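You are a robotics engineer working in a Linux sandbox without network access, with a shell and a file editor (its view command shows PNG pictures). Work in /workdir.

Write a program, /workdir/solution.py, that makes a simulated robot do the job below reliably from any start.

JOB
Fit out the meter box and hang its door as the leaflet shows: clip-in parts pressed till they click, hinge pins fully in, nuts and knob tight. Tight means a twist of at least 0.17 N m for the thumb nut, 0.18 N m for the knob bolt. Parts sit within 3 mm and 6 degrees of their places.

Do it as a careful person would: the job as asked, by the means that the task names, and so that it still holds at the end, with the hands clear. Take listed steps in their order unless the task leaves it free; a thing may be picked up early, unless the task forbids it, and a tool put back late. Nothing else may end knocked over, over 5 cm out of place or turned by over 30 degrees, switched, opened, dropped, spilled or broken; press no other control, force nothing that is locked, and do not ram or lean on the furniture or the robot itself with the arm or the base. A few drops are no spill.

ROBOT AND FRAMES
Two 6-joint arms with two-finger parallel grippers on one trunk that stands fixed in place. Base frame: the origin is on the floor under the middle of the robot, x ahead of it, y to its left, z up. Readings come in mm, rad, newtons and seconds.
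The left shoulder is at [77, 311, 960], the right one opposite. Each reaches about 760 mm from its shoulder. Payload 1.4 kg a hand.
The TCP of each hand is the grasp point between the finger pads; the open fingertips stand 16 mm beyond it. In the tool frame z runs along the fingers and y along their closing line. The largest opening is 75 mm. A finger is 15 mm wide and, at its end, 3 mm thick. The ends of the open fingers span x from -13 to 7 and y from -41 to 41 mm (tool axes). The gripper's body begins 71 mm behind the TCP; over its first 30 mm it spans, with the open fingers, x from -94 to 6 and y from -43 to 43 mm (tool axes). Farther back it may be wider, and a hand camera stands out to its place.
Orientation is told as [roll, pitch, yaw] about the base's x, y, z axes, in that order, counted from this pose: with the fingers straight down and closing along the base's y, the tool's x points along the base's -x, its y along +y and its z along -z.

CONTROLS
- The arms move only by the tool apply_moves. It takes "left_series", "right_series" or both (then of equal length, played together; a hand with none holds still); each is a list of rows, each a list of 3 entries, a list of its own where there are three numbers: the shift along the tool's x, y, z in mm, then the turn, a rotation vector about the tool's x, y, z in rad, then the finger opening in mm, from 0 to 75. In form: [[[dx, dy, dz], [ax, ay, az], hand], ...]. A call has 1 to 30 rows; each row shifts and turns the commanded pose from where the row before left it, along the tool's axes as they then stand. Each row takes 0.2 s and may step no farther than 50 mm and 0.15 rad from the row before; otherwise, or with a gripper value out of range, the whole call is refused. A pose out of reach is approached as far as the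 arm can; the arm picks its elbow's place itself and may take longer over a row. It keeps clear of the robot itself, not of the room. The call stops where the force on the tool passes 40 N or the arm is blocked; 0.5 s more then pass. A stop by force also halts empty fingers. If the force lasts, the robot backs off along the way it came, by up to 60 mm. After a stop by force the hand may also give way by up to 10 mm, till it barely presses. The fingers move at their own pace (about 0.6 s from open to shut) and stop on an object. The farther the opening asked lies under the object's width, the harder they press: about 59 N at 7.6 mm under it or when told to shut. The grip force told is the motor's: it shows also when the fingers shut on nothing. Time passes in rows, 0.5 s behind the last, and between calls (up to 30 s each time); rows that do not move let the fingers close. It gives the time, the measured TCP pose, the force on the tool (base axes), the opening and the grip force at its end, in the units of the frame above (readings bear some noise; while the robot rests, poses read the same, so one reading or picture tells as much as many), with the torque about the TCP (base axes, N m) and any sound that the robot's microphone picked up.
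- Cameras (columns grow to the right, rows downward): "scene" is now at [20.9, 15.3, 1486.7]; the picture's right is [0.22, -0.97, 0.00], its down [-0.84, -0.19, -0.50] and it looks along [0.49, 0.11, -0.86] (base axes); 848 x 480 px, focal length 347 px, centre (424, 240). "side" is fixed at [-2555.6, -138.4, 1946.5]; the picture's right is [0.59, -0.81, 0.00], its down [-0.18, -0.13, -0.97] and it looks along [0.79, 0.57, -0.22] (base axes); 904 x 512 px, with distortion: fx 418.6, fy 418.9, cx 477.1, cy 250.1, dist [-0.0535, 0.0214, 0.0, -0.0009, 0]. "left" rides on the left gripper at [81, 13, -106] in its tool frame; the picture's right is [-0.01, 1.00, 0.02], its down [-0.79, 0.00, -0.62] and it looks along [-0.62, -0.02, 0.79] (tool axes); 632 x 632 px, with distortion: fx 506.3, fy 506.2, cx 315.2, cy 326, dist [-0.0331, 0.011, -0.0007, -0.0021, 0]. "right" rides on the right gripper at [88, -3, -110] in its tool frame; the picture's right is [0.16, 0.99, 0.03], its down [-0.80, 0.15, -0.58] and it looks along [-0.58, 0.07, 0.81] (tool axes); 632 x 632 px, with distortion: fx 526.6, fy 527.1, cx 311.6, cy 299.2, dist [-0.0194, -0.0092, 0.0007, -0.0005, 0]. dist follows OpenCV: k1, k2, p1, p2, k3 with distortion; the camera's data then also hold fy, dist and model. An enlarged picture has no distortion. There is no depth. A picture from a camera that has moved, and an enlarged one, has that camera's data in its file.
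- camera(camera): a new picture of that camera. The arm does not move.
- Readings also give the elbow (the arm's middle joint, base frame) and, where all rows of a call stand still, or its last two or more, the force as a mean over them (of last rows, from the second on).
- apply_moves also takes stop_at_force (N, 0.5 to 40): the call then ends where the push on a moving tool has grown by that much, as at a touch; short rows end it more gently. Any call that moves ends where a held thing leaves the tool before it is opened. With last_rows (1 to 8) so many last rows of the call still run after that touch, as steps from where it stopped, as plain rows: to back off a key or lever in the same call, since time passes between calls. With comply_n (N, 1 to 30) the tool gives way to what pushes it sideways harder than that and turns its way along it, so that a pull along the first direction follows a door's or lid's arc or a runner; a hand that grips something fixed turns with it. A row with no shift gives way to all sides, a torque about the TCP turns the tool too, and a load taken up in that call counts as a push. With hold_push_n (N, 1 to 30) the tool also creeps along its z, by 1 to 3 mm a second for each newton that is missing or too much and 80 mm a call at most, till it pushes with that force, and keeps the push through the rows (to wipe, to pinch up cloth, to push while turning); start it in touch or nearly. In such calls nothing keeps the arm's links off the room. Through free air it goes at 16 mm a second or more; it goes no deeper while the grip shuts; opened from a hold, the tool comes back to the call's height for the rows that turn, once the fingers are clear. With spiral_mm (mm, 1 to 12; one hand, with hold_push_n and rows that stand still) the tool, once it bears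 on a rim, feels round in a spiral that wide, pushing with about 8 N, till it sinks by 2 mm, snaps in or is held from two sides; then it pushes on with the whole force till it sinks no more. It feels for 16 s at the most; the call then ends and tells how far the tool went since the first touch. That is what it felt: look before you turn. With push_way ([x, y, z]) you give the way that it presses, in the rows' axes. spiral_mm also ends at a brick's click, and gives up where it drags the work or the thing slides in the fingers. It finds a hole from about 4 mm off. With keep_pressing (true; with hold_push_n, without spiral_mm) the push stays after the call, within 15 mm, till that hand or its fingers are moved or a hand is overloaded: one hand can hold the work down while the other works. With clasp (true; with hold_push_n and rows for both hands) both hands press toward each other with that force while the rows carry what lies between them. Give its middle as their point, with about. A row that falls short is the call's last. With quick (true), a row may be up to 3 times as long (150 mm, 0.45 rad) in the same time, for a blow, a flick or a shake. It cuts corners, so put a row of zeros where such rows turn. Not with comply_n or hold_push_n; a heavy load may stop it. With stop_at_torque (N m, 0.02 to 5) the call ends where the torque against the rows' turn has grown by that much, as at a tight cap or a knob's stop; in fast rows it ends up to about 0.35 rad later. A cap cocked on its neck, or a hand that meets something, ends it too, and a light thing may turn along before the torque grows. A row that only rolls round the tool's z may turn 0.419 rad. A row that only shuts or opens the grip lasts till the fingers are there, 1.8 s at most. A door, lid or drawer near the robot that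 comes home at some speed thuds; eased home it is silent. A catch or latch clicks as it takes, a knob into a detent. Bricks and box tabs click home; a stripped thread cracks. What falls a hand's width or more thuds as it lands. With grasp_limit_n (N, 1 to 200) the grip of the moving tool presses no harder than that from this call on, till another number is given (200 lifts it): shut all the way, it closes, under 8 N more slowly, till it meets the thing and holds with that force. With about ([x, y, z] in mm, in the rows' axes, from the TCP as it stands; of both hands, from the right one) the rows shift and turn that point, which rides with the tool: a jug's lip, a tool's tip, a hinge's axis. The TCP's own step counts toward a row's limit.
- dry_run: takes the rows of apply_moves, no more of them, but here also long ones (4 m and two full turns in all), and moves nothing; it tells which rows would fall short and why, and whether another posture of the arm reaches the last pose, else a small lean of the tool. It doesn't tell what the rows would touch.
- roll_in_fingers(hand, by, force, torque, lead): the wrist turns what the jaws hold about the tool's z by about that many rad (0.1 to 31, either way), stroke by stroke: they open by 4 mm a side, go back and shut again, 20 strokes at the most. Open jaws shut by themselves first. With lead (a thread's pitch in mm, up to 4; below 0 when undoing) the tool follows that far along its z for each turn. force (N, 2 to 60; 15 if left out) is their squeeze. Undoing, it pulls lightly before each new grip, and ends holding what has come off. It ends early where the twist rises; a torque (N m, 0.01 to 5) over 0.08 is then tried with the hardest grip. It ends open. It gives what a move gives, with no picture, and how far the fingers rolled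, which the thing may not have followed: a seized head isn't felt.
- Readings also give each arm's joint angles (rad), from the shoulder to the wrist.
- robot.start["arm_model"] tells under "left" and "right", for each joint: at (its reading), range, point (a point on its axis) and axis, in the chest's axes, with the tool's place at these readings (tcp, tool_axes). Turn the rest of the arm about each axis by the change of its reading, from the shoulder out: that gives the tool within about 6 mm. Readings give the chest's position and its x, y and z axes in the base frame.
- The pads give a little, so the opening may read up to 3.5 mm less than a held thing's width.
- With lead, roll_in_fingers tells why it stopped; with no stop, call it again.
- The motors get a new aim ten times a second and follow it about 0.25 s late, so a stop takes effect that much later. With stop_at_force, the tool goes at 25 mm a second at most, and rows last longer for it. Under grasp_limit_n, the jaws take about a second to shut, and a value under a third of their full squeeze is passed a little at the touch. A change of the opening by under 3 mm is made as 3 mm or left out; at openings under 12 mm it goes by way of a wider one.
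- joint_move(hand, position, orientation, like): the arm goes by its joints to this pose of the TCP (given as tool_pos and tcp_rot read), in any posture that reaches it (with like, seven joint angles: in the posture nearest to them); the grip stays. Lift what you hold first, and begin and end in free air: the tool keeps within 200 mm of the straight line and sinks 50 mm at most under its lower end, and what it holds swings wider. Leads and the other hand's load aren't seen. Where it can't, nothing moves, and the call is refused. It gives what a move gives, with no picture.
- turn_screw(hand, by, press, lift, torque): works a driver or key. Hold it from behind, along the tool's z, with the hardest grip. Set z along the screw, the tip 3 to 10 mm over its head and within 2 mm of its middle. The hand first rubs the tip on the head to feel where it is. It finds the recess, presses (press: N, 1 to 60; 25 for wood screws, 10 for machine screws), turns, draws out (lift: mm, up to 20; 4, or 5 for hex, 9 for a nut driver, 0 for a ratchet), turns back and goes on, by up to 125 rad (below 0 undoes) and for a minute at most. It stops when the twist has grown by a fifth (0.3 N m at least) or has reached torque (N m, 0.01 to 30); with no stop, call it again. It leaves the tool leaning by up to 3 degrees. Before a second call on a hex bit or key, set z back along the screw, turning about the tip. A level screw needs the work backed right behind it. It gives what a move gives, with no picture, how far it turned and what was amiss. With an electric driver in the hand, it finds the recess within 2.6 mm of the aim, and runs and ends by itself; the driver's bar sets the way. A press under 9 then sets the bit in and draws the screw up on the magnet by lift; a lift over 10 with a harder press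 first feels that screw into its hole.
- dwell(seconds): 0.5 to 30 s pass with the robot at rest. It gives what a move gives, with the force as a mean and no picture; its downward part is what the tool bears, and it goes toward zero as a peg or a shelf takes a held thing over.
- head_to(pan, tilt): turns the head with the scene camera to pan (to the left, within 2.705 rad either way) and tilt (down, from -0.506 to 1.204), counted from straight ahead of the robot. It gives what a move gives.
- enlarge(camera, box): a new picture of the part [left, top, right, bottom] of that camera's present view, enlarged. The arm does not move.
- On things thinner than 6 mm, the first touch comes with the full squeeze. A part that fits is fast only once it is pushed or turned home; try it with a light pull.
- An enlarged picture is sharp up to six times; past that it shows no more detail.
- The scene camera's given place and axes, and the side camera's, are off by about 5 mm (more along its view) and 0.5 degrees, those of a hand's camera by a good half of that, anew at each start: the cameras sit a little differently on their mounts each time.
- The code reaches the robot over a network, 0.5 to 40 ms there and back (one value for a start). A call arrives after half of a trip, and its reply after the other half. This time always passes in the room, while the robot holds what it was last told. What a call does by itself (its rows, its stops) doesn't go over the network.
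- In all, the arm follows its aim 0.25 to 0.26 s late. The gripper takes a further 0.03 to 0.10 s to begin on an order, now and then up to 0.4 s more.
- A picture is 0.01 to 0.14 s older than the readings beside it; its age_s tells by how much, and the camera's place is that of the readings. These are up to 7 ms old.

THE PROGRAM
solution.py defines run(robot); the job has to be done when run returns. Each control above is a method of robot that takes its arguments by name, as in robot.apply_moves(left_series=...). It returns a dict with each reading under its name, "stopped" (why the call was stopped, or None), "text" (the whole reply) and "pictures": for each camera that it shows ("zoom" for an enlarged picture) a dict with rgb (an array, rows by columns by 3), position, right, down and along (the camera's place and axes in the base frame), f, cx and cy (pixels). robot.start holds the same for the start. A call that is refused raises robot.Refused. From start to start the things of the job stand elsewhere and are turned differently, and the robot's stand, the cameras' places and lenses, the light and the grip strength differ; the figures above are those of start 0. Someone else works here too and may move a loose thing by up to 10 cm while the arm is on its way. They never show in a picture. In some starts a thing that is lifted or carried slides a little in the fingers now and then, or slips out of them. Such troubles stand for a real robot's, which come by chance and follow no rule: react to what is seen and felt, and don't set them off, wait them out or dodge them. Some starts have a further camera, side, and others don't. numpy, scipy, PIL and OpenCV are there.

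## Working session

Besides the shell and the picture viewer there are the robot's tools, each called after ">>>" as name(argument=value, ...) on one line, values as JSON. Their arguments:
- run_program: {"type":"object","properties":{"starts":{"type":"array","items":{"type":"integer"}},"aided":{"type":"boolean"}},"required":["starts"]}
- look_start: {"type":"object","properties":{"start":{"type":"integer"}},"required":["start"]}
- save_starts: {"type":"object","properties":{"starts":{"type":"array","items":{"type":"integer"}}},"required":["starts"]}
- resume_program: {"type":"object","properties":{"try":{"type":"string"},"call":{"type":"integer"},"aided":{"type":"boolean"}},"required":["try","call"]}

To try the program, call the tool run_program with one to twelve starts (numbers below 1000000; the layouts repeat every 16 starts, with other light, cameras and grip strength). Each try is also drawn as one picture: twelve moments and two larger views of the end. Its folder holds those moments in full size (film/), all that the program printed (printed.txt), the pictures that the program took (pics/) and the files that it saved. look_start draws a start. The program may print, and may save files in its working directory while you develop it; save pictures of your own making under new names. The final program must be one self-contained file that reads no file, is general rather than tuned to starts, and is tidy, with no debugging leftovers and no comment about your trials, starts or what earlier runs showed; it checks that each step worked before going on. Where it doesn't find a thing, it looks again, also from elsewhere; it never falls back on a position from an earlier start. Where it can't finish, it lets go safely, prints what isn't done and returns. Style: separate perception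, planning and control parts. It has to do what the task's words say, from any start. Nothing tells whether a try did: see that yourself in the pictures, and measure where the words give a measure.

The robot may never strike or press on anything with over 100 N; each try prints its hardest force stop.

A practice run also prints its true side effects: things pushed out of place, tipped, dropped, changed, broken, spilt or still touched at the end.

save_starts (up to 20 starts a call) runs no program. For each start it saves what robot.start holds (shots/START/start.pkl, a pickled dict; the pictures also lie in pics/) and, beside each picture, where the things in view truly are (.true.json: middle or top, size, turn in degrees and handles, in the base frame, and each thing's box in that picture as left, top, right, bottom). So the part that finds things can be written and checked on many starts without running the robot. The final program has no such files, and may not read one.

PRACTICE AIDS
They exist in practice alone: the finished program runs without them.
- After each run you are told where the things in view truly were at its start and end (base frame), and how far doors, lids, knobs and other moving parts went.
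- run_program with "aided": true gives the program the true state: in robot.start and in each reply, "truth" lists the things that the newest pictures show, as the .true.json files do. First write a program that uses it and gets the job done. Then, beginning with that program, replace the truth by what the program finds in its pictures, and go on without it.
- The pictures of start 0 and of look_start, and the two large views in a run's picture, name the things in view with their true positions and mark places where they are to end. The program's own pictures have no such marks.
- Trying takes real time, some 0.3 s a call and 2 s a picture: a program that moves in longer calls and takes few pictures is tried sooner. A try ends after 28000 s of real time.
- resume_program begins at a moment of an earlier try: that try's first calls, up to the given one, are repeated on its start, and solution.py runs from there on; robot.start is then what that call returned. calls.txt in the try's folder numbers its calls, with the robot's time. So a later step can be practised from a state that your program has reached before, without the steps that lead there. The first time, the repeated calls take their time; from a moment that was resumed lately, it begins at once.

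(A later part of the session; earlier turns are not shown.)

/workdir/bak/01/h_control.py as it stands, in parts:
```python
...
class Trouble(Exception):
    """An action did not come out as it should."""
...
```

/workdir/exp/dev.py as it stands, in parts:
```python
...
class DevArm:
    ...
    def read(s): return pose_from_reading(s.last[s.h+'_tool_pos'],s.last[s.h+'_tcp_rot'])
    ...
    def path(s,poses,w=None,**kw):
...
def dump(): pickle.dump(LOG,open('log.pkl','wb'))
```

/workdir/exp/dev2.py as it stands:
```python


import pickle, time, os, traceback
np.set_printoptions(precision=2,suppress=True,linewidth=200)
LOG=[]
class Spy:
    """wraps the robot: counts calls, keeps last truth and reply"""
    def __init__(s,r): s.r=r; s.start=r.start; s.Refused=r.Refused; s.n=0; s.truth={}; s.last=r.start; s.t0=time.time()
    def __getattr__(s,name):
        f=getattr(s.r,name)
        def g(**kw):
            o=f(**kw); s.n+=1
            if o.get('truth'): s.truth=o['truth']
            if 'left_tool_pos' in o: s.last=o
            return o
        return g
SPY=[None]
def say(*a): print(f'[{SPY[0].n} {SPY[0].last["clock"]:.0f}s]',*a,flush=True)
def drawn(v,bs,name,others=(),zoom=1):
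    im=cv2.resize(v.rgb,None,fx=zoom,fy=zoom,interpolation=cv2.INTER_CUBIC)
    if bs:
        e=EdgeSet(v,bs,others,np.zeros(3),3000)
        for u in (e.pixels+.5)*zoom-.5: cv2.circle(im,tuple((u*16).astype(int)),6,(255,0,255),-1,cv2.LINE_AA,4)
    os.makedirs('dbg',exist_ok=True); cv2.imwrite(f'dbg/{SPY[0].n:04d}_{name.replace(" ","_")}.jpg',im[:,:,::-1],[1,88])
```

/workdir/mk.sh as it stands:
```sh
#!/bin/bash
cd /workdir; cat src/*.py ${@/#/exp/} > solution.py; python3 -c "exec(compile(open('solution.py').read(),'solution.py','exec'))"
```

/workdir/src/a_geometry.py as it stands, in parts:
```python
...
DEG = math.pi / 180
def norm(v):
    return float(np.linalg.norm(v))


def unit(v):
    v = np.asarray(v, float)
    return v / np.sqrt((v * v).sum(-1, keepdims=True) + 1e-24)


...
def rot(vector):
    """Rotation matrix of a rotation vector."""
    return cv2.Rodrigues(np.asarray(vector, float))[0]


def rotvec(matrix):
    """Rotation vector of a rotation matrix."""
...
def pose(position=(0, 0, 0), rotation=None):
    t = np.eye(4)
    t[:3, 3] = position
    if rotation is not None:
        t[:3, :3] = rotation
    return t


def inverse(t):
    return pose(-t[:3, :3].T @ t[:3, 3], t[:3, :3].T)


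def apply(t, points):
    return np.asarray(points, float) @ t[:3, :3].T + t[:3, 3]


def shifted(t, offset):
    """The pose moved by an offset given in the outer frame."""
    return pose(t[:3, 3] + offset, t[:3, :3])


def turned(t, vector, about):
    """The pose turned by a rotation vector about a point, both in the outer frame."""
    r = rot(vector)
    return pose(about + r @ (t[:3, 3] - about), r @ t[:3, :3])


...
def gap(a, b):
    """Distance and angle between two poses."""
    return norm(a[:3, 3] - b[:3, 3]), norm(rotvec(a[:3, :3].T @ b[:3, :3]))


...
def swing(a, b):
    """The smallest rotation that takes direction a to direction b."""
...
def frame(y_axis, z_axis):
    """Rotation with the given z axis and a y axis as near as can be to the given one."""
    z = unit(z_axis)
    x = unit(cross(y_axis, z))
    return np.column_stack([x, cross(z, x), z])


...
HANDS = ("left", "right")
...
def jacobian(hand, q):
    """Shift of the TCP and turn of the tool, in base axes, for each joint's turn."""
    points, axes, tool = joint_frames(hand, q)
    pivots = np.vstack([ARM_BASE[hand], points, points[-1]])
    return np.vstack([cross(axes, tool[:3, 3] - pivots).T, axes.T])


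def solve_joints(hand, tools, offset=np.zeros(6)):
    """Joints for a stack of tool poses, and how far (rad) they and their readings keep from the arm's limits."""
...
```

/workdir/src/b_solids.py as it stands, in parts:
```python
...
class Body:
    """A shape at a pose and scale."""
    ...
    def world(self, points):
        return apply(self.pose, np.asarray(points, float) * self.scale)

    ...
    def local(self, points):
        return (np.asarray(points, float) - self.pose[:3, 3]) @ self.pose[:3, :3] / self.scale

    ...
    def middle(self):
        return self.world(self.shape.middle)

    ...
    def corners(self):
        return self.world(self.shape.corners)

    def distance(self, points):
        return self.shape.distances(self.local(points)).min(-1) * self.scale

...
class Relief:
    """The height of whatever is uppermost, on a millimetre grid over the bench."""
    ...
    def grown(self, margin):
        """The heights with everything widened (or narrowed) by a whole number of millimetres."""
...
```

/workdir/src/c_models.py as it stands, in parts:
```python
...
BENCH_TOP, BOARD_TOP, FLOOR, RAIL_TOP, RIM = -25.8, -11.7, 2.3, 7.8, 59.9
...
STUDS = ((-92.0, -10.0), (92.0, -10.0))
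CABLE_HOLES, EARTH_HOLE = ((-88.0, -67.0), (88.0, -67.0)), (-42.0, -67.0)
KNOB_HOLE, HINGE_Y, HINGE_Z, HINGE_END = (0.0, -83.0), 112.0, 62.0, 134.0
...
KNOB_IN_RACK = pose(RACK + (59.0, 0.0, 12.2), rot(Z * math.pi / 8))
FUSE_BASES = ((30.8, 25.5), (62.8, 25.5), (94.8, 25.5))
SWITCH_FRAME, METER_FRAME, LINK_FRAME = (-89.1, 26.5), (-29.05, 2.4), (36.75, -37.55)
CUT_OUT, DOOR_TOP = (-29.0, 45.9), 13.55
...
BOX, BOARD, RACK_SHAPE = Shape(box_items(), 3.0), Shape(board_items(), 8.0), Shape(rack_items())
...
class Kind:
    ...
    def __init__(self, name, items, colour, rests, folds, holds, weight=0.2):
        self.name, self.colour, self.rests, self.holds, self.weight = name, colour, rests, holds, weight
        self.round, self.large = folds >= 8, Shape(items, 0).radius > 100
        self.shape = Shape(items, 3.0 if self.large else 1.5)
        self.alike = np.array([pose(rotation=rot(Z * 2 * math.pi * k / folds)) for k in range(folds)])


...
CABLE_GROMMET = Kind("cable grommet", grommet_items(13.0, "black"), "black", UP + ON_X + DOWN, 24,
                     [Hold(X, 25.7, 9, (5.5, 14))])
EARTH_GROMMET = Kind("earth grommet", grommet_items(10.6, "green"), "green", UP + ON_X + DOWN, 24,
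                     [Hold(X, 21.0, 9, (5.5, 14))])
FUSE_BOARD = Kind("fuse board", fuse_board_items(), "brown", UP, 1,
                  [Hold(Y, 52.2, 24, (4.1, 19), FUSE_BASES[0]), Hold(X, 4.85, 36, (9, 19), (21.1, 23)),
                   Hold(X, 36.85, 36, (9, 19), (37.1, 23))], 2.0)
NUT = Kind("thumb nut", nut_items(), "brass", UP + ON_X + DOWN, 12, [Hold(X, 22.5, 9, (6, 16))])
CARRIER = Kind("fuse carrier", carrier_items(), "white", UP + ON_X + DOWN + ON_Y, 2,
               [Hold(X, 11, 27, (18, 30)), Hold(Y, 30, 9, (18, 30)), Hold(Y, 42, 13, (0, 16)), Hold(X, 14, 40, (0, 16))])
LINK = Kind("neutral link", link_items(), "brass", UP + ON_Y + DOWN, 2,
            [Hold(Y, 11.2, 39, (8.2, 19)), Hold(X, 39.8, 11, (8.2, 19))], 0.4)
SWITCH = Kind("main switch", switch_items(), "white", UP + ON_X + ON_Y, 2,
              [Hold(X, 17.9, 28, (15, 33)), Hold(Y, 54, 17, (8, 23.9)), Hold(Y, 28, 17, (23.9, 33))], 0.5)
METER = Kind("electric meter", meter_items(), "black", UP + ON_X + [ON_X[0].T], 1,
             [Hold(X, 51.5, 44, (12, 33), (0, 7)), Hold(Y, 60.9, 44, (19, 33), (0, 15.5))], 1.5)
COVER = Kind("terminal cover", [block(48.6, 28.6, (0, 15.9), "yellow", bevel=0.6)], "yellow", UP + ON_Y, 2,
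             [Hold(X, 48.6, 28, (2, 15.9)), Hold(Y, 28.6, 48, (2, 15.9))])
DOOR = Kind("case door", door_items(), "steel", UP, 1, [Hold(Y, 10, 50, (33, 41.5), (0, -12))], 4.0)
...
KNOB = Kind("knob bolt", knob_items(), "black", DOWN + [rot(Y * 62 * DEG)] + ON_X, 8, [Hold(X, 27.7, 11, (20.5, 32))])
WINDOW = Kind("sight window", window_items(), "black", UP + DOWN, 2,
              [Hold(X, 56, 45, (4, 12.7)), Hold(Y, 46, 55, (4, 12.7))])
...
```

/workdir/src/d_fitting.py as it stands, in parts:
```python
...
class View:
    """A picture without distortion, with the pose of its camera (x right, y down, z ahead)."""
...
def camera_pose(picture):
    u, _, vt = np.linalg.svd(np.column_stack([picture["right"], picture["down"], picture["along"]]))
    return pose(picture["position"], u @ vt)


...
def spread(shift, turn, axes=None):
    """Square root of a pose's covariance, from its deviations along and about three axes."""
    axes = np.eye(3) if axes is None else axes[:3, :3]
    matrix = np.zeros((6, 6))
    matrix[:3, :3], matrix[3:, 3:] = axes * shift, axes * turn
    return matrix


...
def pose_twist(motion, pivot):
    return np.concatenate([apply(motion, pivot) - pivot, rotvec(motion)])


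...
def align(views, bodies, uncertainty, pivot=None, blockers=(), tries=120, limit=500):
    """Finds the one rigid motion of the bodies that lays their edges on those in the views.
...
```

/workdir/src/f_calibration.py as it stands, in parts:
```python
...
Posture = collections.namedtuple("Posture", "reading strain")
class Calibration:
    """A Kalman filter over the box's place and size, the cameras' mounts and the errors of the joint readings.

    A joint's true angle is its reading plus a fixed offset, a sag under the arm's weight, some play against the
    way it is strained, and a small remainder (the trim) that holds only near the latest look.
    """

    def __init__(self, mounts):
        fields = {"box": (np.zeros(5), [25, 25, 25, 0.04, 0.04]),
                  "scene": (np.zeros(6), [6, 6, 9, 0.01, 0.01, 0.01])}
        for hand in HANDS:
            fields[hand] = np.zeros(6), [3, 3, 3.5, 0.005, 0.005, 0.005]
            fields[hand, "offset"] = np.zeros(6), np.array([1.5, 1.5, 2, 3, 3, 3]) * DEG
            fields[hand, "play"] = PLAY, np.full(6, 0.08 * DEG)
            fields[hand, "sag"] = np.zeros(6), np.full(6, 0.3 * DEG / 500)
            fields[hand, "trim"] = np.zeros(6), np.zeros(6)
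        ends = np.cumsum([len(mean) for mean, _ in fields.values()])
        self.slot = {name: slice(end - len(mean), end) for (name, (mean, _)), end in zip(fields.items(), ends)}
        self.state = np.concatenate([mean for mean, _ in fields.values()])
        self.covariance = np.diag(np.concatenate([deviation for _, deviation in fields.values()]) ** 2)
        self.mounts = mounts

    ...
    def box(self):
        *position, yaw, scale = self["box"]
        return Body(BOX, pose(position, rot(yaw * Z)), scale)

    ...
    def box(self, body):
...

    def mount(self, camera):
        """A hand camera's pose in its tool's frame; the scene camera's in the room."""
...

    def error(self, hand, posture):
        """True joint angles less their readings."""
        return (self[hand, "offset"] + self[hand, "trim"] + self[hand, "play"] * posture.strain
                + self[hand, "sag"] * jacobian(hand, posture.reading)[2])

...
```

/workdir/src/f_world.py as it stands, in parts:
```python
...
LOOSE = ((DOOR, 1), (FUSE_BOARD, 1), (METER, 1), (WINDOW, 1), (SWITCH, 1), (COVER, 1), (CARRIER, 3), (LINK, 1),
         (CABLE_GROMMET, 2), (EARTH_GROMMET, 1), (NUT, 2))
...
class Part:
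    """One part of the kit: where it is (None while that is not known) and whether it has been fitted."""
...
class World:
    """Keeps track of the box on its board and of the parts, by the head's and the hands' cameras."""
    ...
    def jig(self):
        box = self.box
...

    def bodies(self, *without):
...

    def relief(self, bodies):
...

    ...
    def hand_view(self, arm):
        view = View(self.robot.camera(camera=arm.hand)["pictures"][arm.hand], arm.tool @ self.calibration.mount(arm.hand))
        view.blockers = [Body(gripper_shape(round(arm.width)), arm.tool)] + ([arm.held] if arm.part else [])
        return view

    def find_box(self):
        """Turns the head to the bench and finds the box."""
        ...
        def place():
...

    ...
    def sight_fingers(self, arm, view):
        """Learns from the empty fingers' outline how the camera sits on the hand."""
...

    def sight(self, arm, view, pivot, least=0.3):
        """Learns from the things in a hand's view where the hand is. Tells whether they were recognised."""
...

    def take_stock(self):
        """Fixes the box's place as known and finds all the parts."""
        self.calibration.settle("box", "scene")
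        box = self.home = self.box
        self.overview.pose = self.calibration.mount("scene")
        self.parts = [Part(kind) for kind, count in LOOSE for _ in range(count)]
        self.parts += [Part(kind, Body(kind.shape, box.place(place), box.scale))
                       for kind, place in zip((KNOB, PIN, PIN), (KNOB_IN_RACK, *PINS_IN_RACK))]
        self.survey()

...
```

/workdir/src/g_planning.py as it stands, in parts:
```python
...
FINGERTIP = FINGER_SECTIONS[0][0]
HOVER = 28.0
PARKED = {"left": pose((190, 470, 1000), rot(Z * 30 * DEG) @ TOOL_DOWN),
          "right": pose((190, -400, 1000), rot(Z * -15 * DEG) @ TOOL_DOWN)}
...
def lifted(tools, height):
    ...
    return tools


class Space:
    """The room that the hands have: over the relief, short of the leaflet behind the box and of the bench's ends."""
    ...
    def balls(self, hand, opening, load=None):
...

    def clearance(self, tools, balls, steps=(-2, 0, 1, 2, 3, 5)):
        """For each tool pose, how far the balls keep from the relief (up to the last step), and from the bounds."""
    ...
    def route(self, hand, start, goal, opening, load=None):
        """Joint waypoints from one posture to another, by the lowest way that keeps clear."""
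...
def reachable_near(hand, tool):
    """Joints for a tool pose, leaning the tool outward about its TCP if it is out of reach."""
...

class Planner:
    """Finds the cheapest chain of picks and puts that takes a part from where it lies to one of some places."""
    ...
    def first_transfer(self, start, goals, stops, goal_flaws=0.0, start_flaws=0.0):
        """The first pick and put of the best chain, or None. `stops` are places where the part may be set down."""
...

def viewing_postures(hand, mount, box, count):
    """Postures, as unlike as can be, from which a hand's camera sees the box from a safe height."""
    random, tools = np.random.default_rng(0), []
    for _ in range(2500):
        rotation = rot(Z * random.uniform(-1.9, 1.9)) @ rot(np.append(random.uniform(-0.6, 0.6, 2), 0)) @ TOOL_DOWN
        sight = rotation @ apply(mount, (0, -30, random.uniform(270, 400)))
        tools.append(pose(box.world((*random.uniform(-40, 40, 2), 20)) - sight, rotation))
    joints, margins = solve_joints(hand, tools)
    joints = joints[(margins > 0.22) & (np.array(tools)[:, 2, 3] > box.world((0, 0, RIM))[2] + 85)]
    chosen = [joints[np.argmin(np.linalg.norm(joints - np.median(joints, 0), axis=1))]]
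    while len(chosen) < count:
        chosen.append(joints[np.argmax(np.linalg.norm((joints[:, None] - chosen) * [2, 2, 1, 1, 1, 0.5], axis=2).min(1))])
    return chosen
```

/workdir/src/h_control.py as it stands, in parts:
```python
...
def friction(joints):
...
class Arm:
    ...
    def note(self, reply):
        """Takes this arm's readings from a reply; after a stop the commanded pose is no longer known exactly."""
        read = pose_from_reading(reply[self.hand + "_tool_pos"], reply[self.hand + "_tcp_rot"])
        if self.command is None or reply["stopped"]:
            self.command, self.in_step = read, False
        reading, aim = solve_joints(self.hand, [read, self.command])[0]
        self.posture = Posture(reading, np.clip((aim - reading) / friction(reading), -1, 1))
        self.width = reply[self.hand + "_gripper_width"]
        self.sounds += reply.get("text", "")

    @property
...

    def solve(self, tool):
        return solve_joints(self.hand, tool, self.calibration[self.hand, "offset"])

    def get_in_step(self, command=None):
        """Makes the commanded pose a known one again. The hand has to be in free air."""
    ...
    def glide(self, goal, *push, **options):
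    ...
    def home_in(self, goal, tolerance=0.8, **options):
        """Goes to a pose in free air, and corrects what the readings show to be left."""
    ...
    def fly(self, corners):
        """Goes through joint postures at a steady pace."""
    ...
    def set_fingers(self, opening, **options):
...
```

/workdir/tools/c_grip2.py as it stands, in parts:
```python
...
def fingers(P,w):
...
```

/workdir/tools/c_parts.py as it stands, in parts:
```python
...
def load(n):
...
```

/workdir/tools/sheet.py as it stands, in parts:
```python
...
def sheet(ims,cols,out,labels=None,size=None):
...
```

```bash
cd /workdir && python3 - <<'E'
p='src/f_calibration.py'; s=open(p).read()
s=s.replace('''            fields[hand, "sag"] = np.zeros(6), np.full(6, 0.3 * DEG / 500)
''','')
s=s.replace('''        return (self[hand, "offset"] + self[hand, "trim"] + self[hand, "play"] * posture.strain
                + self[hand, "sag"] * jacobian(hand, posture.reading)[2])''','''        return self[hand, "offset"] + self[hand, "trim"] + self[hand, "play"] * posture.strain''')
s=s.replace('''    A joint's true angle is its reading plus a fixed offset, a sag under the arm's weight, some play against the
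    way it is strained, and a small remainder (the trim) that holds only near the latest look.''','''    A joint's true angle is its reading plus a fixed offset, some play against the way it is strained, and a
    small remainder (the trim) that holds only near the latest look.''')
open(p,'w').write(s)
p='src/h_control.py'; s=open(p).read()
s=s.replace('''        reading, aim = solve_joints(self.hand, [read, self.command])[0]
        self.posture = Posture(reading, np.clip((aim - reading) / friction(reading), -1, 1))
        self.width = reply[self.hand + "_gripper_width"]
        self.sounds += reply.get("text", "")
''','''        self.note_pose(read)
        self.width = reply[self.hand + "_gripper_width"]
        self.sounds += reply["text"]

    def note_pose(self, read):
        reading, aim = solve_joints(self.hand, [read, self.command])[0]
        self.posture = Posture(reading, np.clip((aim - reading) / friction(reading), -1, 1))
''')
open(p,'w').write(s)
p='src/f_world.py'; s=open(p).read()
s=s.replace('''        view = View(self.robot.camera(camera=arm.hand)["pictures"][arm.hand], arm.tool @ self.calibration.mount(arm.hand))
''','''        picture = self.robot.camera(camera=arm.hand)["pictures"][arm.hand]
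        arm.note_pose(camera_pose(picture) @ inverse(self.calibration.mounts[arm.hand]))
        view = View(picture, arm.tool @ self.calibration.mount(arm.hand))
''')
s=s.replace('''    def take_stock(self):''','''    def sight_part(self, view, part):
        """Corrects a lying part's place from a hand's view. Tells whether it was there."""
        body, near = part.body, [other for other in self.bodies(part) if other.distance(part.body.middle) < 200]
        turn = min(3.0 / body.radius, 0.1)
        fit = align([view], [body], spread([3.0, 3.0, 1.5], [0.3 * turn, 0.3 * turn, turn]), None, near, 200)
        if fit.score > 0.3:
            part.body = body.at(fit.motion @ body.pose)
        return fit.score > 0.3

    def sight_load(self, arm, view, doubt=2.0):
        """Corrects how a part sits in the fingers. Tells whether it was seen there."""
        tool, held = arm.tool, arm.held
        view = copy.copy(view)
        view.blockers = view.blockers[:1]
        turn = min(doubt / held.radius, 0.12)
        fit = align([view], [held], spread([doubt, 0.6, doubt], [0.012, max(turn, 0.04), 0.012], tool),
                    apply(tool, (0, 0, 8)), self.bodies(), 200)
        if fit.score > 0.3:
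            arm.load = held.at(inverse(tool) @ fit.motion @ held.pose)
        return fit.score > 0.3

    def take_stock(self):''')
open(p,'w').write(s)
p='src/g_planning.py'; s=open(p).read()
s=s.replace('''def viewing_postures(''','''def resting_places(kind, box, relief, near):
    """Ways to set a part down on free spots of the board: before each arm, between them and near a point."""
    top = box.world((0, 0, BOARD_TOP))[2]
    flat = np.abs(relief.bench + relief.grown(0) / 10 - top) < 1
    room = cv2.distanceTransform(flat.astype(np.uint8), cv2.DIST_L2, 3)[::4, ::4]
    spots = np.moveaxis(np.indices(room.shape), 0, -1) * 4 + relief.CORNER
    radius = kind.shape.radius * box.scale
    places = []
    for wish in ((450, 250), (430, 0), (450, -250), near[:2]):
        cost = np.linalg.norm(spots - wish, axis=2) - 6 * np.minimum(room, radius + 30) + 1e4 * (room < radius + 4)
        best = np.unravel_index(cost.argmin(), cost.shape)
        for rest, yaw in itertools.product(kind.stands if cost[best] < 5e3 else [], np.arange(0, 360, 30)):
            body = Body(kind.shape, pose(rotation=rot(Z * yaw * DEG) @ rest), box.scale)
            places.append(shifted(body.pose, np.append(spots[best] - body.middle[:2], top - body.corners[:, 2].min())))
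            if kind.round and rest[2, 2] > 0.9:
                break
    return places


def viewing_postures(''')
open(p,'w').write(s)
p='src/c_models.py'; s=open(p).read()
s=s.replace('''        self.alike = np''','''        self.stands = rests[1::-1] if len(rests) > 1 and abs(rests[1][2, 2]) < 0.1 else rests[:1]
        self.alike = np''')
open(p,'w').write(s)
E
cat > tools/d_plan.py <<'E'
from calib import *
import time
J=pickle.load(open('/workdir/data/jigs2.pkl','rb')); Fd=pickle.load(open('/workdir/data/found.pkl','rb'))
K={k.name:k for k,_ in LOOSE}
FB=np.array([0,27.5,7.8])
SEATS=[(CABLE_GROMMET,(*CABLE_HOLES[0],-3.2)),(CABLE_GROMMET,(*CABLE_HOLES[1],-3.2)),(EARTH_GROMMET,(*EARTH_HOLE,-3.2)),(FUSE_BOARD,FB),(NUT,(*STUDS[0],11.9)),(NUT,(*STUDS[1],11.9)),
 *[(CARRIER,FB+(*a,7)) for a in FUSE_BASES],(LINK,FB+(*LINK_FRAME,4.1)),(SWITCH,FB+(*SWITCH_FRAME,4.1)),(METER,FB+(*METER_FRAME,4.1)),(COVER,FB+(*METER_FRAME,4.1)+(0,-31.45,7.9)),(DOOR,(0,0,49)),(KNOB,(*KNOB_HOLE,48.5)),(WINDOW,(*CUT_OUT,58.5))]
cams={h:(85,0,-110) for h in HANDS}; offs={h:np.zeros(6) for h in HANDS}
BX=float(sys.argv[1])
for n in [int(a) for a in sys.argv[2:]] or range(16):
    T,s,_=J[n]; home=Body(BOX,T,s); M=pose(-T[:3,1]*np.clip(T[0,3]-BX,0,120)); T=M@T; box=Body(BOX,T,s); jig=[Body(x,T,s) for x in(BOX,BOARD,RACK_SHAPE)]
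    parts=[Part(K[k],Body(K[k].shape,M@p,s)) for k,p in Fd[n]]+[Part(KNOB,Body(KNOB.shape,box.place(KNOB_IN_RACK),s))]; o=f'{n:2d} y{T[1,3]:4.0f}'; t0=time.time()
    for kind,at in SEATS:
        p=next(p for p in parts if p.kind is kind and not p.fitted); seat=box.place(pose(at)); goals=[seat@a for a in kind.alike]; o+=' '+kind.name.split()[-1][:2]+':'
        rel=Relief(box.world((0,0,BENCH_TOP))[2],jig+[q.body for q in parts if q is not p]); P=Planner(kind,s,Space(rel,home,cams),offs)
        for i in range(5):
            t=P.first_transfer(p.body.pose,goals,[] if kind.large else resting_places(kind,box,rel,p.body.middle))
            if not t: o+='X'; break
            lean=lambda pl:math.acos(-(pl@t.grasp.tool)[2,2].clip(-1,1))/DEG
            o+=f'{t.grasp.hand[0].upper()}{lean(p.body.pose):.0f}>{lean(t.place):.0f}'; p.body=p.body.at(t.place)
            if t.final: break
        p.body=p.body.at(seat); p.fitted=True
    print(o,f'{time.time()-t0:.0f}s',flush=True)
E
cd tools; export OMP_NUM_THREADS=1; (timeout 550 python3 d_plan.py 550 0 1 2 3 4 5 6 7 > /tmp/a.txt 2>&1 &  timeout 550 python3 d_plan.py 550 8 9 10 11 12 13 14 15 >/tmp/b.txt 2>&1; wait); cat /tmp/a.txt /tmp/b.txt
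```

```text
 0 y  74 gr:L0>0 gr:L22>23 gr:L0>0 bo:X nu:L23>23 nu:L30>30 ca:R0>0R30>60L38>38 ca:L45>45L38>38 ca:R49>38R38>38 li:R37>38 sw:R8>8R38>52L23>23 me:R0>0L38>38 co:R45>45 do:X bo:L0>0 wi:X 6s
 1 y -78 gr:R15>15 gr:R0>0 gr:R7>8 bo:X nu:R30>30 nu:R30>30 ca:R0>0R38>52 ca:R30>60 ca:R0>0R30>60R23>23 li:R15>15 sw:R0>0L38>38 me:R30>30 co:R30>30 do:X bo:L30>30 wi:X 5s
 2 y 104 gr:L43>0 gr:L30>30L38>52L15>15 gr:L0>0 bo:X nu:L23>23 nu:L32>30 ca:R0>0R30>60L30>30 ca:R0>0R30>60L38>38 ca:R38>38 li:R38>38 sw:R52>38L23>23 me:R7>8L30>30 co:R52>52 do:L23>23 bo:L0>0 wi:L22>23 7s
 3 y 131 gr:L0>0 gr:L7>8 gr:L0>0 bo:X nu:L22>23 nu:L15>15 ca:R0>0R30>60L30>30 ca:R30>60 ca:L38>38R30>60L30>30 li:L15>15 sw:R0>0L30>30 me:L23>23 co:L30>30 do:X bo:L0>0 wi:L23>23 4s
 4 y -26 gr:L49>8 gr:L30>30R38>52R0>0 gr:L0>0 bo:X nu:L30>30 nu:R8>8 ca:R0>0R30>60 ca:R32>0R30>60 ca:R30>30 li:R23>23 sw:R0>0R38>52L38>38 me:R0>0R38>38 co:R30>30 do:X bo:L23>23 wi:X 7s
 5 y 107 gr:L0>0 gr:L15>15 gr:L47>0 bo:X nu:L0>0 nu:L30>30 ca:L45>45L38>38 ca:R0>0L38>38 ca:R0>0L38>38 li:R37>38 sw:R0>0L23>23 me:R22>23L45>45 co:R0>0L38>38 do:L22>23 bo:L0>0 wi:L14>23 5s
 6 y  48 gr:L0>0 gr:R7>8 gr:L0>0 bo:X nu:R45>45 nu:R15>15R38>52 ca:R0>0R30>60L38>38 ca:R45>45R38>38 ca:R53>45R38>38 li:R30>30 sw:R45>45L23>23 me:L38>38 co:R45>45 do:L38>38 bo:L0>0 wi:X 6s
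 7 y -10 gr:L7>8 gr:R0>0 gr:L7>8 bo:X nu:L23>23 nu:R23>23 ca:R0>0R30>60 ca:R0>0R30>60 ca:R14>45R30>30 li:R23>23 sw:R52>38L30>30 me:R0>0R38>38 co:R39>30 do:X bo:L15>15 wi:X 4s
 8 y 129 gr:L0>0 gr:L0>0 gr:L48>0 bo:X nu:L7>8 nu:L22>23 ca:R37>52L30>30 ca:L30>30 ca:L38>38 li:L30>30 sw:R36>52L23>23 me:R0>0L23>23 co:L45>45 do:X bo:L0>0 wi:L23>23 5s
 9 y 141 gr:L0>0 gr:L0>0 gr:L7>8 bo:X nu:L8>8 nu:X ca:L30>60L30>30 ca:L30>60L30>30 ca:R0>0R30>60L30>30 li:R0>0L23>23 sw:R7>8R38>52L23>23 me:L23>23 co:R0>0L30>30 do:X bo:L0>0 wi:L22>23 7s
10 y  73 gr:L22>23 gr:L15>15 gr:X bo:X nu:L7>8 nu:L23>23L38>52 ca:R0>0R30>60L38>38 ca:R33>52L38>38 ca:R38>38 li:R30>30 sw:R0>0L23>23 me:R0>0L38>38 co:R45>45 do:L30>30 bo:L0>0 wi:X 6s
11 y 168 gr:L0>0 gr:L22>23L38>52L0>0 gr:L0>0 bo:X nu:L8>8 nu:L23>23 ca:L47>45L30>30 ca:R45>45L30>30 ca:L52>52 li:X sw:R8>8R38>52L23>23 me:L45>45 co:R0>0L30>30 do:L15>15 bo:L0>0 wi:L22>23 6s
12 y 179 gr:L0>0 gr:L0>0 gr:L0>0 bo:X nu:L17>15 nu:L22>23 ca:R0>0R30>60L30>30 ca:R30>60L30>30 ca:R0>0R30>60L30>30 li:L37>38 sw:R15>15R38>52L23>23 me:L45>45 co:R0>0L30>30 do:X bo:L0>0 wi:L22>23 7s
13 y 148 gr:L0>0 gr:L37>38L0>0 gr:L0>0 bo:X nu:R31>30L8>8 nu:L22>23 ca:L53>38L30>30 ca:R53>38L30>30 ca:R0>0R30>60L30>30 li:R7>8L38>38 sw:R0>0R38>52L23>23 me:R0>0L23>23 co:R0>0L30>30 do:L38>38 bo:L0>0 wi:L22>23 7s
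14 y -26 gr:L8>8 gr:L0>0R0>0 gr:L0>0 bo:R30>30 nu:L30>30 nu:R30>30 ca:R7>8R30>60 ca:R8>8R38>53 ca:R30>60R30>30 li:R23>23 sw:R37>52L38>38 me:R8>8R38>38 co:R30>30 do:X bo:L23>23 wi:X 6s
15 y  68 gr:L0>0 gr:L15>15 gr:L0>0 bo:X nu:R45>45 nu:L30>30 ca:R45>45L38>38 ca:R23>23R30>60 ca:R30>60R38>38 li:R37>38 sw:R45>45L23>23 me:X co:R45>45 do:X bo:L0>0 wi:X 5s
```

```bash
cd /workdir && cat > src/i_handling.py <<'E'


# ======================================================================================
# Control, part 2: picking parts up, carrying them and setting them down.
# ======================================================================================

class Handler:
    """Moves parts about with one hand at a time, while the other one is parked."""

    def __init__(self, robot):
        self.robot, self.world = robot, World(robot)
        self.calibration = self.world.calibration
        self.arms = {hand: Arm(robot, hand, self.calibration) for hand in HANDS}

    def get_bearings(self):
        """Finds the box, learns from views of it how each arm's readings err, and finds the parts."""
        world = self.world
        for hand, arm in self.arms.items():
            arm.get_in_step(PARKED[hand])
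        world.find_box()
        for hand, arm in self.arms.items():
            arm.opening, seen = 30.0, 0
            for joints in viewing_postures(hand, self.calibration.mount(hand), world.box, 14):
                if seen < 7:
                    arm.fly([arm.joints, joints])
                    view = world.hand_view(arm)
                    if seen < 3:
                        world.sight_fingers(arm, view)
                    seen += world.sight(arm, view, world.box.middle, 0.38)
            arm.fly([arm.joints, arm.solve(PARKED[hand])[0]])
            if seen < 4:
                raise Trouble(f"the {hand} camera does not show the box")
        world.take_stock()

    def space(self, *without):
        cameras = {hand: tuple(np.rint(self.calibration.mounts[hand][:3, 3])) for hand in HANDS}
        return Space(self.world.relief(self.world.bodies(*without)), self.world.home, cameras)

    def travel(self, arm, tool):
        """Goes through the air to a pose, clear of what stands on the bench."""
        if not arm.in_step:
            arm.get_in_step()
        goal = reachable_near(arm.hand, tool)
        corners = self.space().route(arm.hand, arm.target, goal, max(arm.opening, arm.width), arm.load)
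        if not corners:
            raise Trouble("there is no free way")
        arm.fly(corners)

    def park(self, *arms):
        for arm in arms or self.arms.values():
            if gap(arm.tool, PARKED[arm.hand])[0] > 60:
                self.travel(arm, PARKED[arm.hand])

    def other(self, arm):
        return self.arms[HANDS[arm.hand == "left"]]

    def roomy_opening(self, arm, tool, width, space):
        """A wide opening for a grasp that still leaves the fingers room."""
        def merit(opening):
            return min(space.clearance(tool[None], space.balls(arm.hand, opening)).min(), 4.0) + 0.3 * opening

        return max((min(width + spare, 75) for spare in (5, 7, 9, 12, 16)), key=merit)

    def pick(self, part, grasp):
        """Looks at a part from close by, takes it and lifts it. Gives the arm."""
        world, arm = self.world, self.arms[grasp.hand]
        self.park(self.other(arm))
        tool, space = part.body.pose @ grasp.tool, self.space()
        arm.opening = self.roomy_opening(arm, tool, grasp.width, self.space(part))
        up = unit(Z - tool[2, 1] * tool[:3, 1])
        rise = max(part.body.corners[:, 2].max() + 12 - apply(tool, (0, 0, FINGERTIP))[2], 22)
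        self.travel(arm, shifted(tool, rise * up))
        view = world.hand_view(arm)
        world.sight(arm, view, part.body.middle)
        if not world.sight_part(view, part):
            part.body = None
            raise Trouble(f"the {part.kind.name} is no longer where it was")
        tool = part.body.pose @ grasp.tool
        if gap(arm.tool, shifted(tool, rise * up))[0] > 2.5:
            arm.glide(shifted(tool, (rise - 4) * up))
        arm.home_in(tool, 1.2)
        arm.set_fingers(0)
        if not -4.5 < arm.width - grasp.width < 1.5:
            part.body = None
            raise Trouble(f"the fingers missed the {part.kind.name}")
        arm.take(part, centred(inverse(arm.tool) @ part.body.pose, inverse(grasp.tool)))
        arm.glide(lifted(arm.tool, HOVER))
        if not world.sight_load(arm, world.hand_view(arm)):
            raise Trouble(f"the {part.kind.name} sits badly in the fingers")
        return arm

    def hover(self, arm, place, height):
        """Carries the load to over a place, and looks how hand and load stand."""
        self.travel(arm, lifted(place @ inverse(arm.load.pose), height))
        self.check(arm, place)

    def check(self, arm, place):
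        view = self.world.hand_view(arm)
        self.world.sight(arm, view, place[:3, 3])
        if not any(self.world.sight_load(arm, view, doubt) for doubt in (1.0, 4.0)):
            raise Trouble(f"the {arm.part.kind.name} has slipped in the fingers")

    def release(self, arm):
        """Lets go of the load and draws back."""
        tool, held = arm.tool, arm.held
        arm.set_fingers(self.roomy_opening(arm, tool, arm.width + 2, self.space()))
        arm.drop().body = held
        arm.glide(lifted(tool, max(held.corners[:, 2].max() + 10 - apply(tool, (0, 0, FINGERTIP))[2], 20)))

    def put(self, arm, place):
        self.hover(arm, place, HOVER)
        tool = place @ inverse(arm.load.pose)
        arm.glide(tool)
        arm.glide(tool, -(arm.weight + 0.8) * Z)
        self.release(arm)

    def bring(self, part, seat):
        """Takes a part in a grasp that suits its seat, setting it down on the way if need be.

        Gives the arm and the pose in which the part is to go in.
        """
        kind, world = part.kind, self.world
        offsets = {hand: self.calibration[hand, "offset"] for hand in HANDS}
        for _ in range(5):
            space = self.space(part)
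            stops = resting_places(kind, world.box, space.relief, part.body.middle)
            transfer = Planner(kind, world.box.scale, space, offsets).first_transfer(part.body.pose, seat @ kind.alike, stops)
            if not transfer:
                break
            arm = self.pick(part, transfer.grasp)
            if transfer.final:
                return arm, transfer.place
            self.put(arm, transfer.place)
        raise Trouble(f"no grasp takes the {kind.name} to its seat")


def centred(found, planned):
    """Where a part comes to sit in the tool's frame, once the closing fingers have squared and centred it."""
    middle = apply(found @ inverse(planned), (0, 0, 10))
    square = turned(found, rotvec(swing(found[:3, :3] @ planned[1, :3], Y)), middle)
    return shifted(square, -middle[1] * Y)
E
python3 - <<'E'
p='/workdir/src/h_control.py'; s=open(p).read()
s=s.replace('''    def solve(self, tool):''','''    def take(self, part, place):
        """Notes that a part now rides in the fingers, at a pose in the tool's frame."""
        self.part, self.load, self.weight, part.body = part, part.body.at(place), part.kind.weight, None

    def drop(self):
        part, self.part, self.load, self.weight = self.part, None, None, 0.0
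        self.target, self.torques = self.joints, np.zeros(6)
        return part

    def solve(self, tool):''')
open(p,'w').write(s)
E
cat >> exp/dev2.py <<'E'
_align=align
LAST=[None]
def align(*a,**k):
    LAST[0]=_align(*a,**k); return LAST[0]
def fs(): f=LAST[0]; return f'{f.score:.2f} n{f.samples} {f.twist[:3].round(1)} {(f.twist[3:]/DEG).round(1)}'
def hook(cls,name,after):
    f=getattr(cls,name)
    def g(s,*a,**k):
        r=f(s,*a,**k); after(s,r,*a,**k); return r
    setattr(cls,name,g)
hook(World,'sight',lambda s,r,arm,view,*a,**k: s.home and say('   sight',fs()))
hook(World,'sight_part',lambda s,r,view,part,*a,**k:(say('   part',part.kind.name,fs()),drawn(view,[part.body],'part_'+part.kind.name)))
def _load(s,r,arm,view,*a,**k):
    say('   load',fs(),'w',arm.width); v=copy.copy(view); v.blockers=v.blockers[:1]; drawn(v,[arm.held]+s.jig[:1]+[p.body for p in s.parts if p.fitted],'load_'+arm.part.kind.name)
hook(World,'sight_load',_load)
class Pk(pickle.Pickler):
    def persistent_id(s,o):
        if isinstance(o,Spy): return 'SPY'
        if isinstance(o,(Kind,Shape,type)):
            for k,v in globals().items():
                if v is o: return k
                if isinstance(v,Kind) and v.shape is o: return k+'.shape'
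class Un(pickle.Unpickler):
    def persistent_load(s,k): return SPY[0] if k=='SPY' else eval(k)
def checkpoint(h,tag=''):
    with open(f'state{SPY[0].n}.pkl','wb') as f: Pk(f).dump(h.__dict__)
    say('CHECKPOINT',tag)
def restore(cls,run,n):
    h=cls.__new__(cls); h.__dict__.update(Un(open(f'/workdir/runs/{run}/state{n}.pkl','rb')).load()); SPY[0].n=n; return h
def off(arm,place,world):
    d=arm.held.pose@inverse(place); R=world.box.pose[:3,:3]; t=pose_twist(d,place[:3,3]); return f'{(t[:3]@R).round(1)} {(t[3:]@R/DEG).round(1)}'
def note(): return ' | '.join(l for l in SPY[0].last['text'].split('\n') if not l.startswith(('clock','left_','right_','chest','head')))
E
cat > exp/e7.py <<'E'
def run(robot):
    robot=SPY[0]=Spy(robot); h=Handler(robot); w=h.world; h.get_bearings(); checkpoint(h)
    for k,(kind,at) in enumerate([(CABLE_GROMMET,CABLE_HOLES[0]),(CABLE_GROMMET,CABLE_HOLES[1]),(EARTH_GROMMET,EARTH_HOLE)]):
        p=next(p for p in w.parts if p.kind is kind and not p.fitted)
        arm,place=h.bring(p,w.box.place(pose((*at,-3.2)))); h.hover(arm,place,20)
        T=place@inverse(arm.load.pose); arm.home_in(lifted(T,9)); h.check(arm,place); h.place=place; checkpoint(h,kind.name); T=place@inverse(arm.load.pose)
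        arm.glide(lifted(T,4),speed=10); say(off(arm,place,w))
        for F in (1.5,4,8,14,20,27):
            arm.glide(lifted(T,2),-F*Z,place[:3,3]); say(F,off(arm,place,w),robot.last[arm.hand+'_wrist_force'],note())
        h.check(arm,place); say(off(arm,place,w)); arm.glide(arm.tool); h.check(arm,place); say(off(arm,place,w))
        h.release(arm); v=w.hand_view(arm); w.sight(arm,v,place[:3,3]); w.sight_part(v,p); say(w.box.local(p.body.pose[:3,3])); p.fitted=True
    h.park(); checkpoint(h)
E
./mk.sh dev2.py e7.py
```

```text
(no output)
```

>>> run_program(starts=[0], aided=true)

```text
start 0: the program crashed; ended at 171 s after 95 calls; force stops 0; side effects: meter grommet1 is still touched; picture: runs/014_start0/film.png
truly, at the start (base frame, mm): fuse board middle [674.0, -261.0, 766.0], turned -65.0 degrees; case door middle [596.0, 370.0, 777.0], turned 91.0 degrees; hinge pin middle [406.0, 432.0, 778.0], turned 88.0 degrees; hinge pin middle [451.0, 433.0, 778.0], turned 88.0 degrees; cable grommet middle [404.0, 174.0, 765.0], turned 21.0 degrees; cable grommet middle [435.0, 106.0, 765.0], turned -2.0 degrees; earth grommet middle [362.0, 326.0, 751.0], turned 11.0 degrees; thumb nut middle [435.0, -105.0, 765.0], turned -48.0 degrees; thumb nut middle [365.0, -47.0, 750.0], turned -156.0 degrees; fuse carrier middle [415.0, 53.0, 764.0], turned 134.0 degrees; fuse carrier middle [418.0, -298.0, 764.0], turned 118.0 degrees; fuse carrier middle [450.0, -220.0, 764.0], turned 36.0 degrees; neutral link middle [390.0, -278.0, 766.0], turned 59.0 degrees; main switch middle [485.0, -316.0, 766.0], turned -151.0 degrees; electric meter middle [533.0, -130.0, 773.0], turned 119.0 degrees; terminal cover middle [519.0, -252.0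, 765.0], turned -75.0 degrees
truly, at the end (base frame, mm): fuse board middle [674.0, -261.0, 766.0], turned -65.0 degrees; case door middle [596.0, 370.0, 777.0], turned 91.0 degrees; hinge pin middle [406.0, 432.0, 778.0], turned 82.0 degrees; hinge pin middle [451.0, 433.0, 778.0], turned 82.0 degrees; cable grommet middle [501.0, 155.0, 773.0], turned 111.0 degrees; cable grommet middle [503.0, -9.0, 791.0], turned 1.0 degrees; thumb nut middle [435.0, -105.0, 765.0], turned -48.0 degrees; thumb nut middle [365.0, -47.0, 750.0], turned -156.0 degrees; fuse carrier middle [415.0, 53.0, 764.0], turned 134.0 degrees; fuse carrier middle [418.0, -298.0, 764.0], turned 118.0 degrees; fuse carrier middle [450.0, -220.0, 764.0], turned 36.0 degrees; neutral link middle [390.0, -278.0, 766.0], turned 59.0 degrees; main switch middle [485.0, -316.0, 766.0], turned -151.0 degrees; electric meter middle [533.0, -130.0, 773.0], turned 119.0 degrees; terminal cover middle [519.0, -252.0, 765.0], turned -75.0 degrees; sight window middle [443.0, 286.0, 763.0], turned -134.0 degrees
 [ 0.2 -0.1 -0.2] [-0.3  0.2 -0. ] w 23.8
[72 140s] CHECKPOINT cable grommet
[73 142s] [0.2 0.2 1.8] [0.1 0.  0.2]
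[74 143s] 1.5 [ 0.5 -0.   1.5] [ 0.1 -0.2 -0.2] [4.5, -1.0, 6.3] left joints allow a turn about the tool's z of: [1.92, -2.269]
[75 144s] 4 [ 0.7 -0.4  1. ] [ 0.1  0.1 -0. ] [0.9, 0.6, 4.1] left joints allow a turn about the tool's z of: [1.92, -2.269]
[76 146s] 8 [ 0.6 -0.2  0.3] [-0.2 -0.1 -0.1] [-3.0, 0.2, 6.8] left joints allow a turn about the tool's z of: [1.92, -2.269]
[77 147s] 14 [0.3 0.2 0. ] [ 0.2 -0.1 -0. ] [4.2, -2.7, 12.7] left joints allow a turn about the tool's z of: [1.92, -2.269]
[78 148s] 20 [ 0.9 -0.6 -2.8] [-0.2 -0.3 -0.2] [1.0, -1.7, 19.0] left joints allow a turn about the tool's z of: [1.92, -2.269] | heard: snap
[79 149s] 27 [ 0.7 -0.5 -3.1] [-0.3 -0.4 -0. ] [2.7, -0.6, 22.4] left joints allow a turn about the tool's z of: [1.92, -2.269]
[80 149s]    sight 0.53 n402 [-0.9  0.4 -3.3] [-0.2  0.3  0. ]
[80 149s]    load 0.71 n97 [ 0.2 -0.3 -0.3] [0.4 0.4 0. ] w 23.8
[80 149s] [ 0.1  0.4 -0.2] [-0.4  0.2 -0.2]
[82 151s]    sight 0.52 n404 [0.3 0.4 1.1] [-0.2 -0.   0.1]
[82 151s]    load 0.69 n103 [ 0.1 -0.1 -0.1] [ 0.2 -0.1 -0. ] w 23.5
[82 151s] [0.1 0.3 0.2] [-0.6  0.2 -0.3]
[85 154s]    sight 0.58 n471 [-0.9  0.7  0.3] [ 0.   0.2 -0. ]
[85 154s]    part cable grommet 0.73 n168 [-0.1  0.1  0.1] [0.4 0.1 0.4]
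[85 154s] [-88.1  -66.82  -2.91]
[87 159s]    sight 0.58 n293 [1.1 0.4 1.4] [ 0.  -0.1  0.2]
[87 159s]    part cable grommet 0.74 n179 [-0.5  0.2  0.8] [0.3 0.1 0.8]
[93 166s]    load 0.53 n154 [-1.  -0.   0.4] [ 0.  -0.6  0. ] w 23.0
[95 171s]    sight 0.52 n500 [ 1.2 -0.8  1.5] [-0.1 -0.3  0.1]
[95 171s]    load 0.00 n0 [0. 0. 0.] [0. 0. 0.] w 23.0
[95 171s]    load 0.00 n0 [0. 0. 0.] [0. 0. 0.] w 23.0
Traceback (most recent call last):
  File "solution.py", line 1935, in run
    arm,place=h.bring(p,w.box.place(pose((*at,-3.2)))); h.hover(arm,place,20)
                                                        ~~~~~~~^^^^^^^^^^^^^^
  File "solution.py", line 1828, in hover
    self.check(arm, place)
    ~~~~~~~~~~^^^^^^^^^^^^
  File "solution.py", line 1834, in check
    raise Trouble(f"the {arm.part.kind.name} has slipped in the fingers")
<run_path>.Trouble: the cable grommet has slipped in the fingers
```

```bash
cd /workdir && cat > tools/dbg.py <<'E'
import sys,glob,cv2,os
from sheet import sheet
# dbg.py RUN COLS SIZE [from to | pattern]
run,cols,size=sys.argv[1],int(sys.argv[2]),int(sys.argv[3]); F=sorted(glob.glob(f'/workdir/runs/{run}/dbg/*.jpg')); a=sys.argv[4:]
if a and ':' in a[0]: lo,hi=map(int,a[0].split(':')); F=[f for f in F if lo<=int(os.path.basename(f)[:4])<=hi]
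elif a: F=[f for f in F if any((x.zfill(4) if x.isdigit() else x) in os.path.basename(f) for x in a)]
ims=[cv2.imread(f)[:,:,::-1] for f in F]; ims=[cv2.resize(i,None,fx=size/i.shape[1],fy=size/i.shape[1],interpolation=cv2.INTER_AREA) for i in ims]
sheet(ims,cols,'/tmp/s.jpg',[os.path.basename(f)[:-4] for f in F]); print(len(F))
E
cd tools; python3 dbg.py 014_start0 4 420; head -20 ../runs/014_start0/printed.txt
```

```text
10
[53 96s] CHECKPOINT 
[56 117s]    sight 0.71 n164 [-2.1 -0.9 -0.4] [ 0.   0.2 -0. ]
[56 117s]    part cable grommet 0.82 n179 [-0.5  0.1  0.9] [ 0.6 -0.5  0.2]
[64 127s]    load 0.69 n157 [0.3 0.6 0.4] [ 0.5  0.7 -0. ] w 24.0
[67 135s]    sight 0.54 n489 [-1.2  0.4 -0. ] [-0.   0.2 -0.1]
[67 135s]    load 0.68 n156 [ 0.1 -0.   0. ] [-0.2  0.5 -0. ] w 24.0
[72 140s]    sight 0.53 n453 [-0.9  1.2 -0.1] [-0.   0.2 -0. ]
[72 140s]    load 0.67 n145 [ 0.2 -0.1 -0.2] [-0.3  0.2 -0. ] w 23.8
[72 140s] CHECKPOINT cable grommet
[73 142s] [0.2 0.2 1.8] [0.1 0.  0.2]
[74 143s] 1.5 [ 0.5 -0.   1.5] [ 0.1 -0.2 -0.2] [4.5, -1.0, 6.3] left joints allow a turn about the tool's z of: [1.92, -2.269]
[75 144s] 4 [ 0.7 -0.4  1. ] [ 0.1  0.1 -0. ] [0.9, 0.6, 4.1] left joints allow a turn about the tool's z of: [1.92, -2.269]
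[76 146s] 8 [ 0.6 -0.2  0.3] [-0.2 -0.1 -0.1] [-3.0, 0.2, 6.8] left joints allow a turn about the tool's z of: [1.92, -2.269]
[77 147s] 14 [0.3 0.2 0. ] [ 0.2 -0.1 -0. ] [4.2, -2.7, 12.7] left joints allow a turn about the tool's z of: [1.92, -2.269]
[78 148s] 20 [ 0.9 -0.6 -2.8] [-0.2 -0.3 -0.2] [1.0, -1.7, 19.0] left joints allow a turn about the tool's z of: [1.92, -2.269] | heard: snap
[79 149s] 27 [ 0.7 -0.5 -3.1] [-0.3 -0.4 -0. ] [2.7, -0.6, 22.4] left joints allow a turn about the tool's z of: [1.92, -2.269]
[80 149s]    sight 0.53 n402 [-0.9  0.4 -3.3] [-0.2  0.3  0. ]
[80 149s]    load 0.71 n97 [ 0.2 -0.3 -0.3] [0.4 0.4 0. ] w 23.8
[80 149s] [ 0.1  0.4 -0.2] [-0.4  0.2 -0.2]
[82 151s]    sight 0.52 n404 [0.3 0.4 1.1] [-0.2 -0.   0.1]
```

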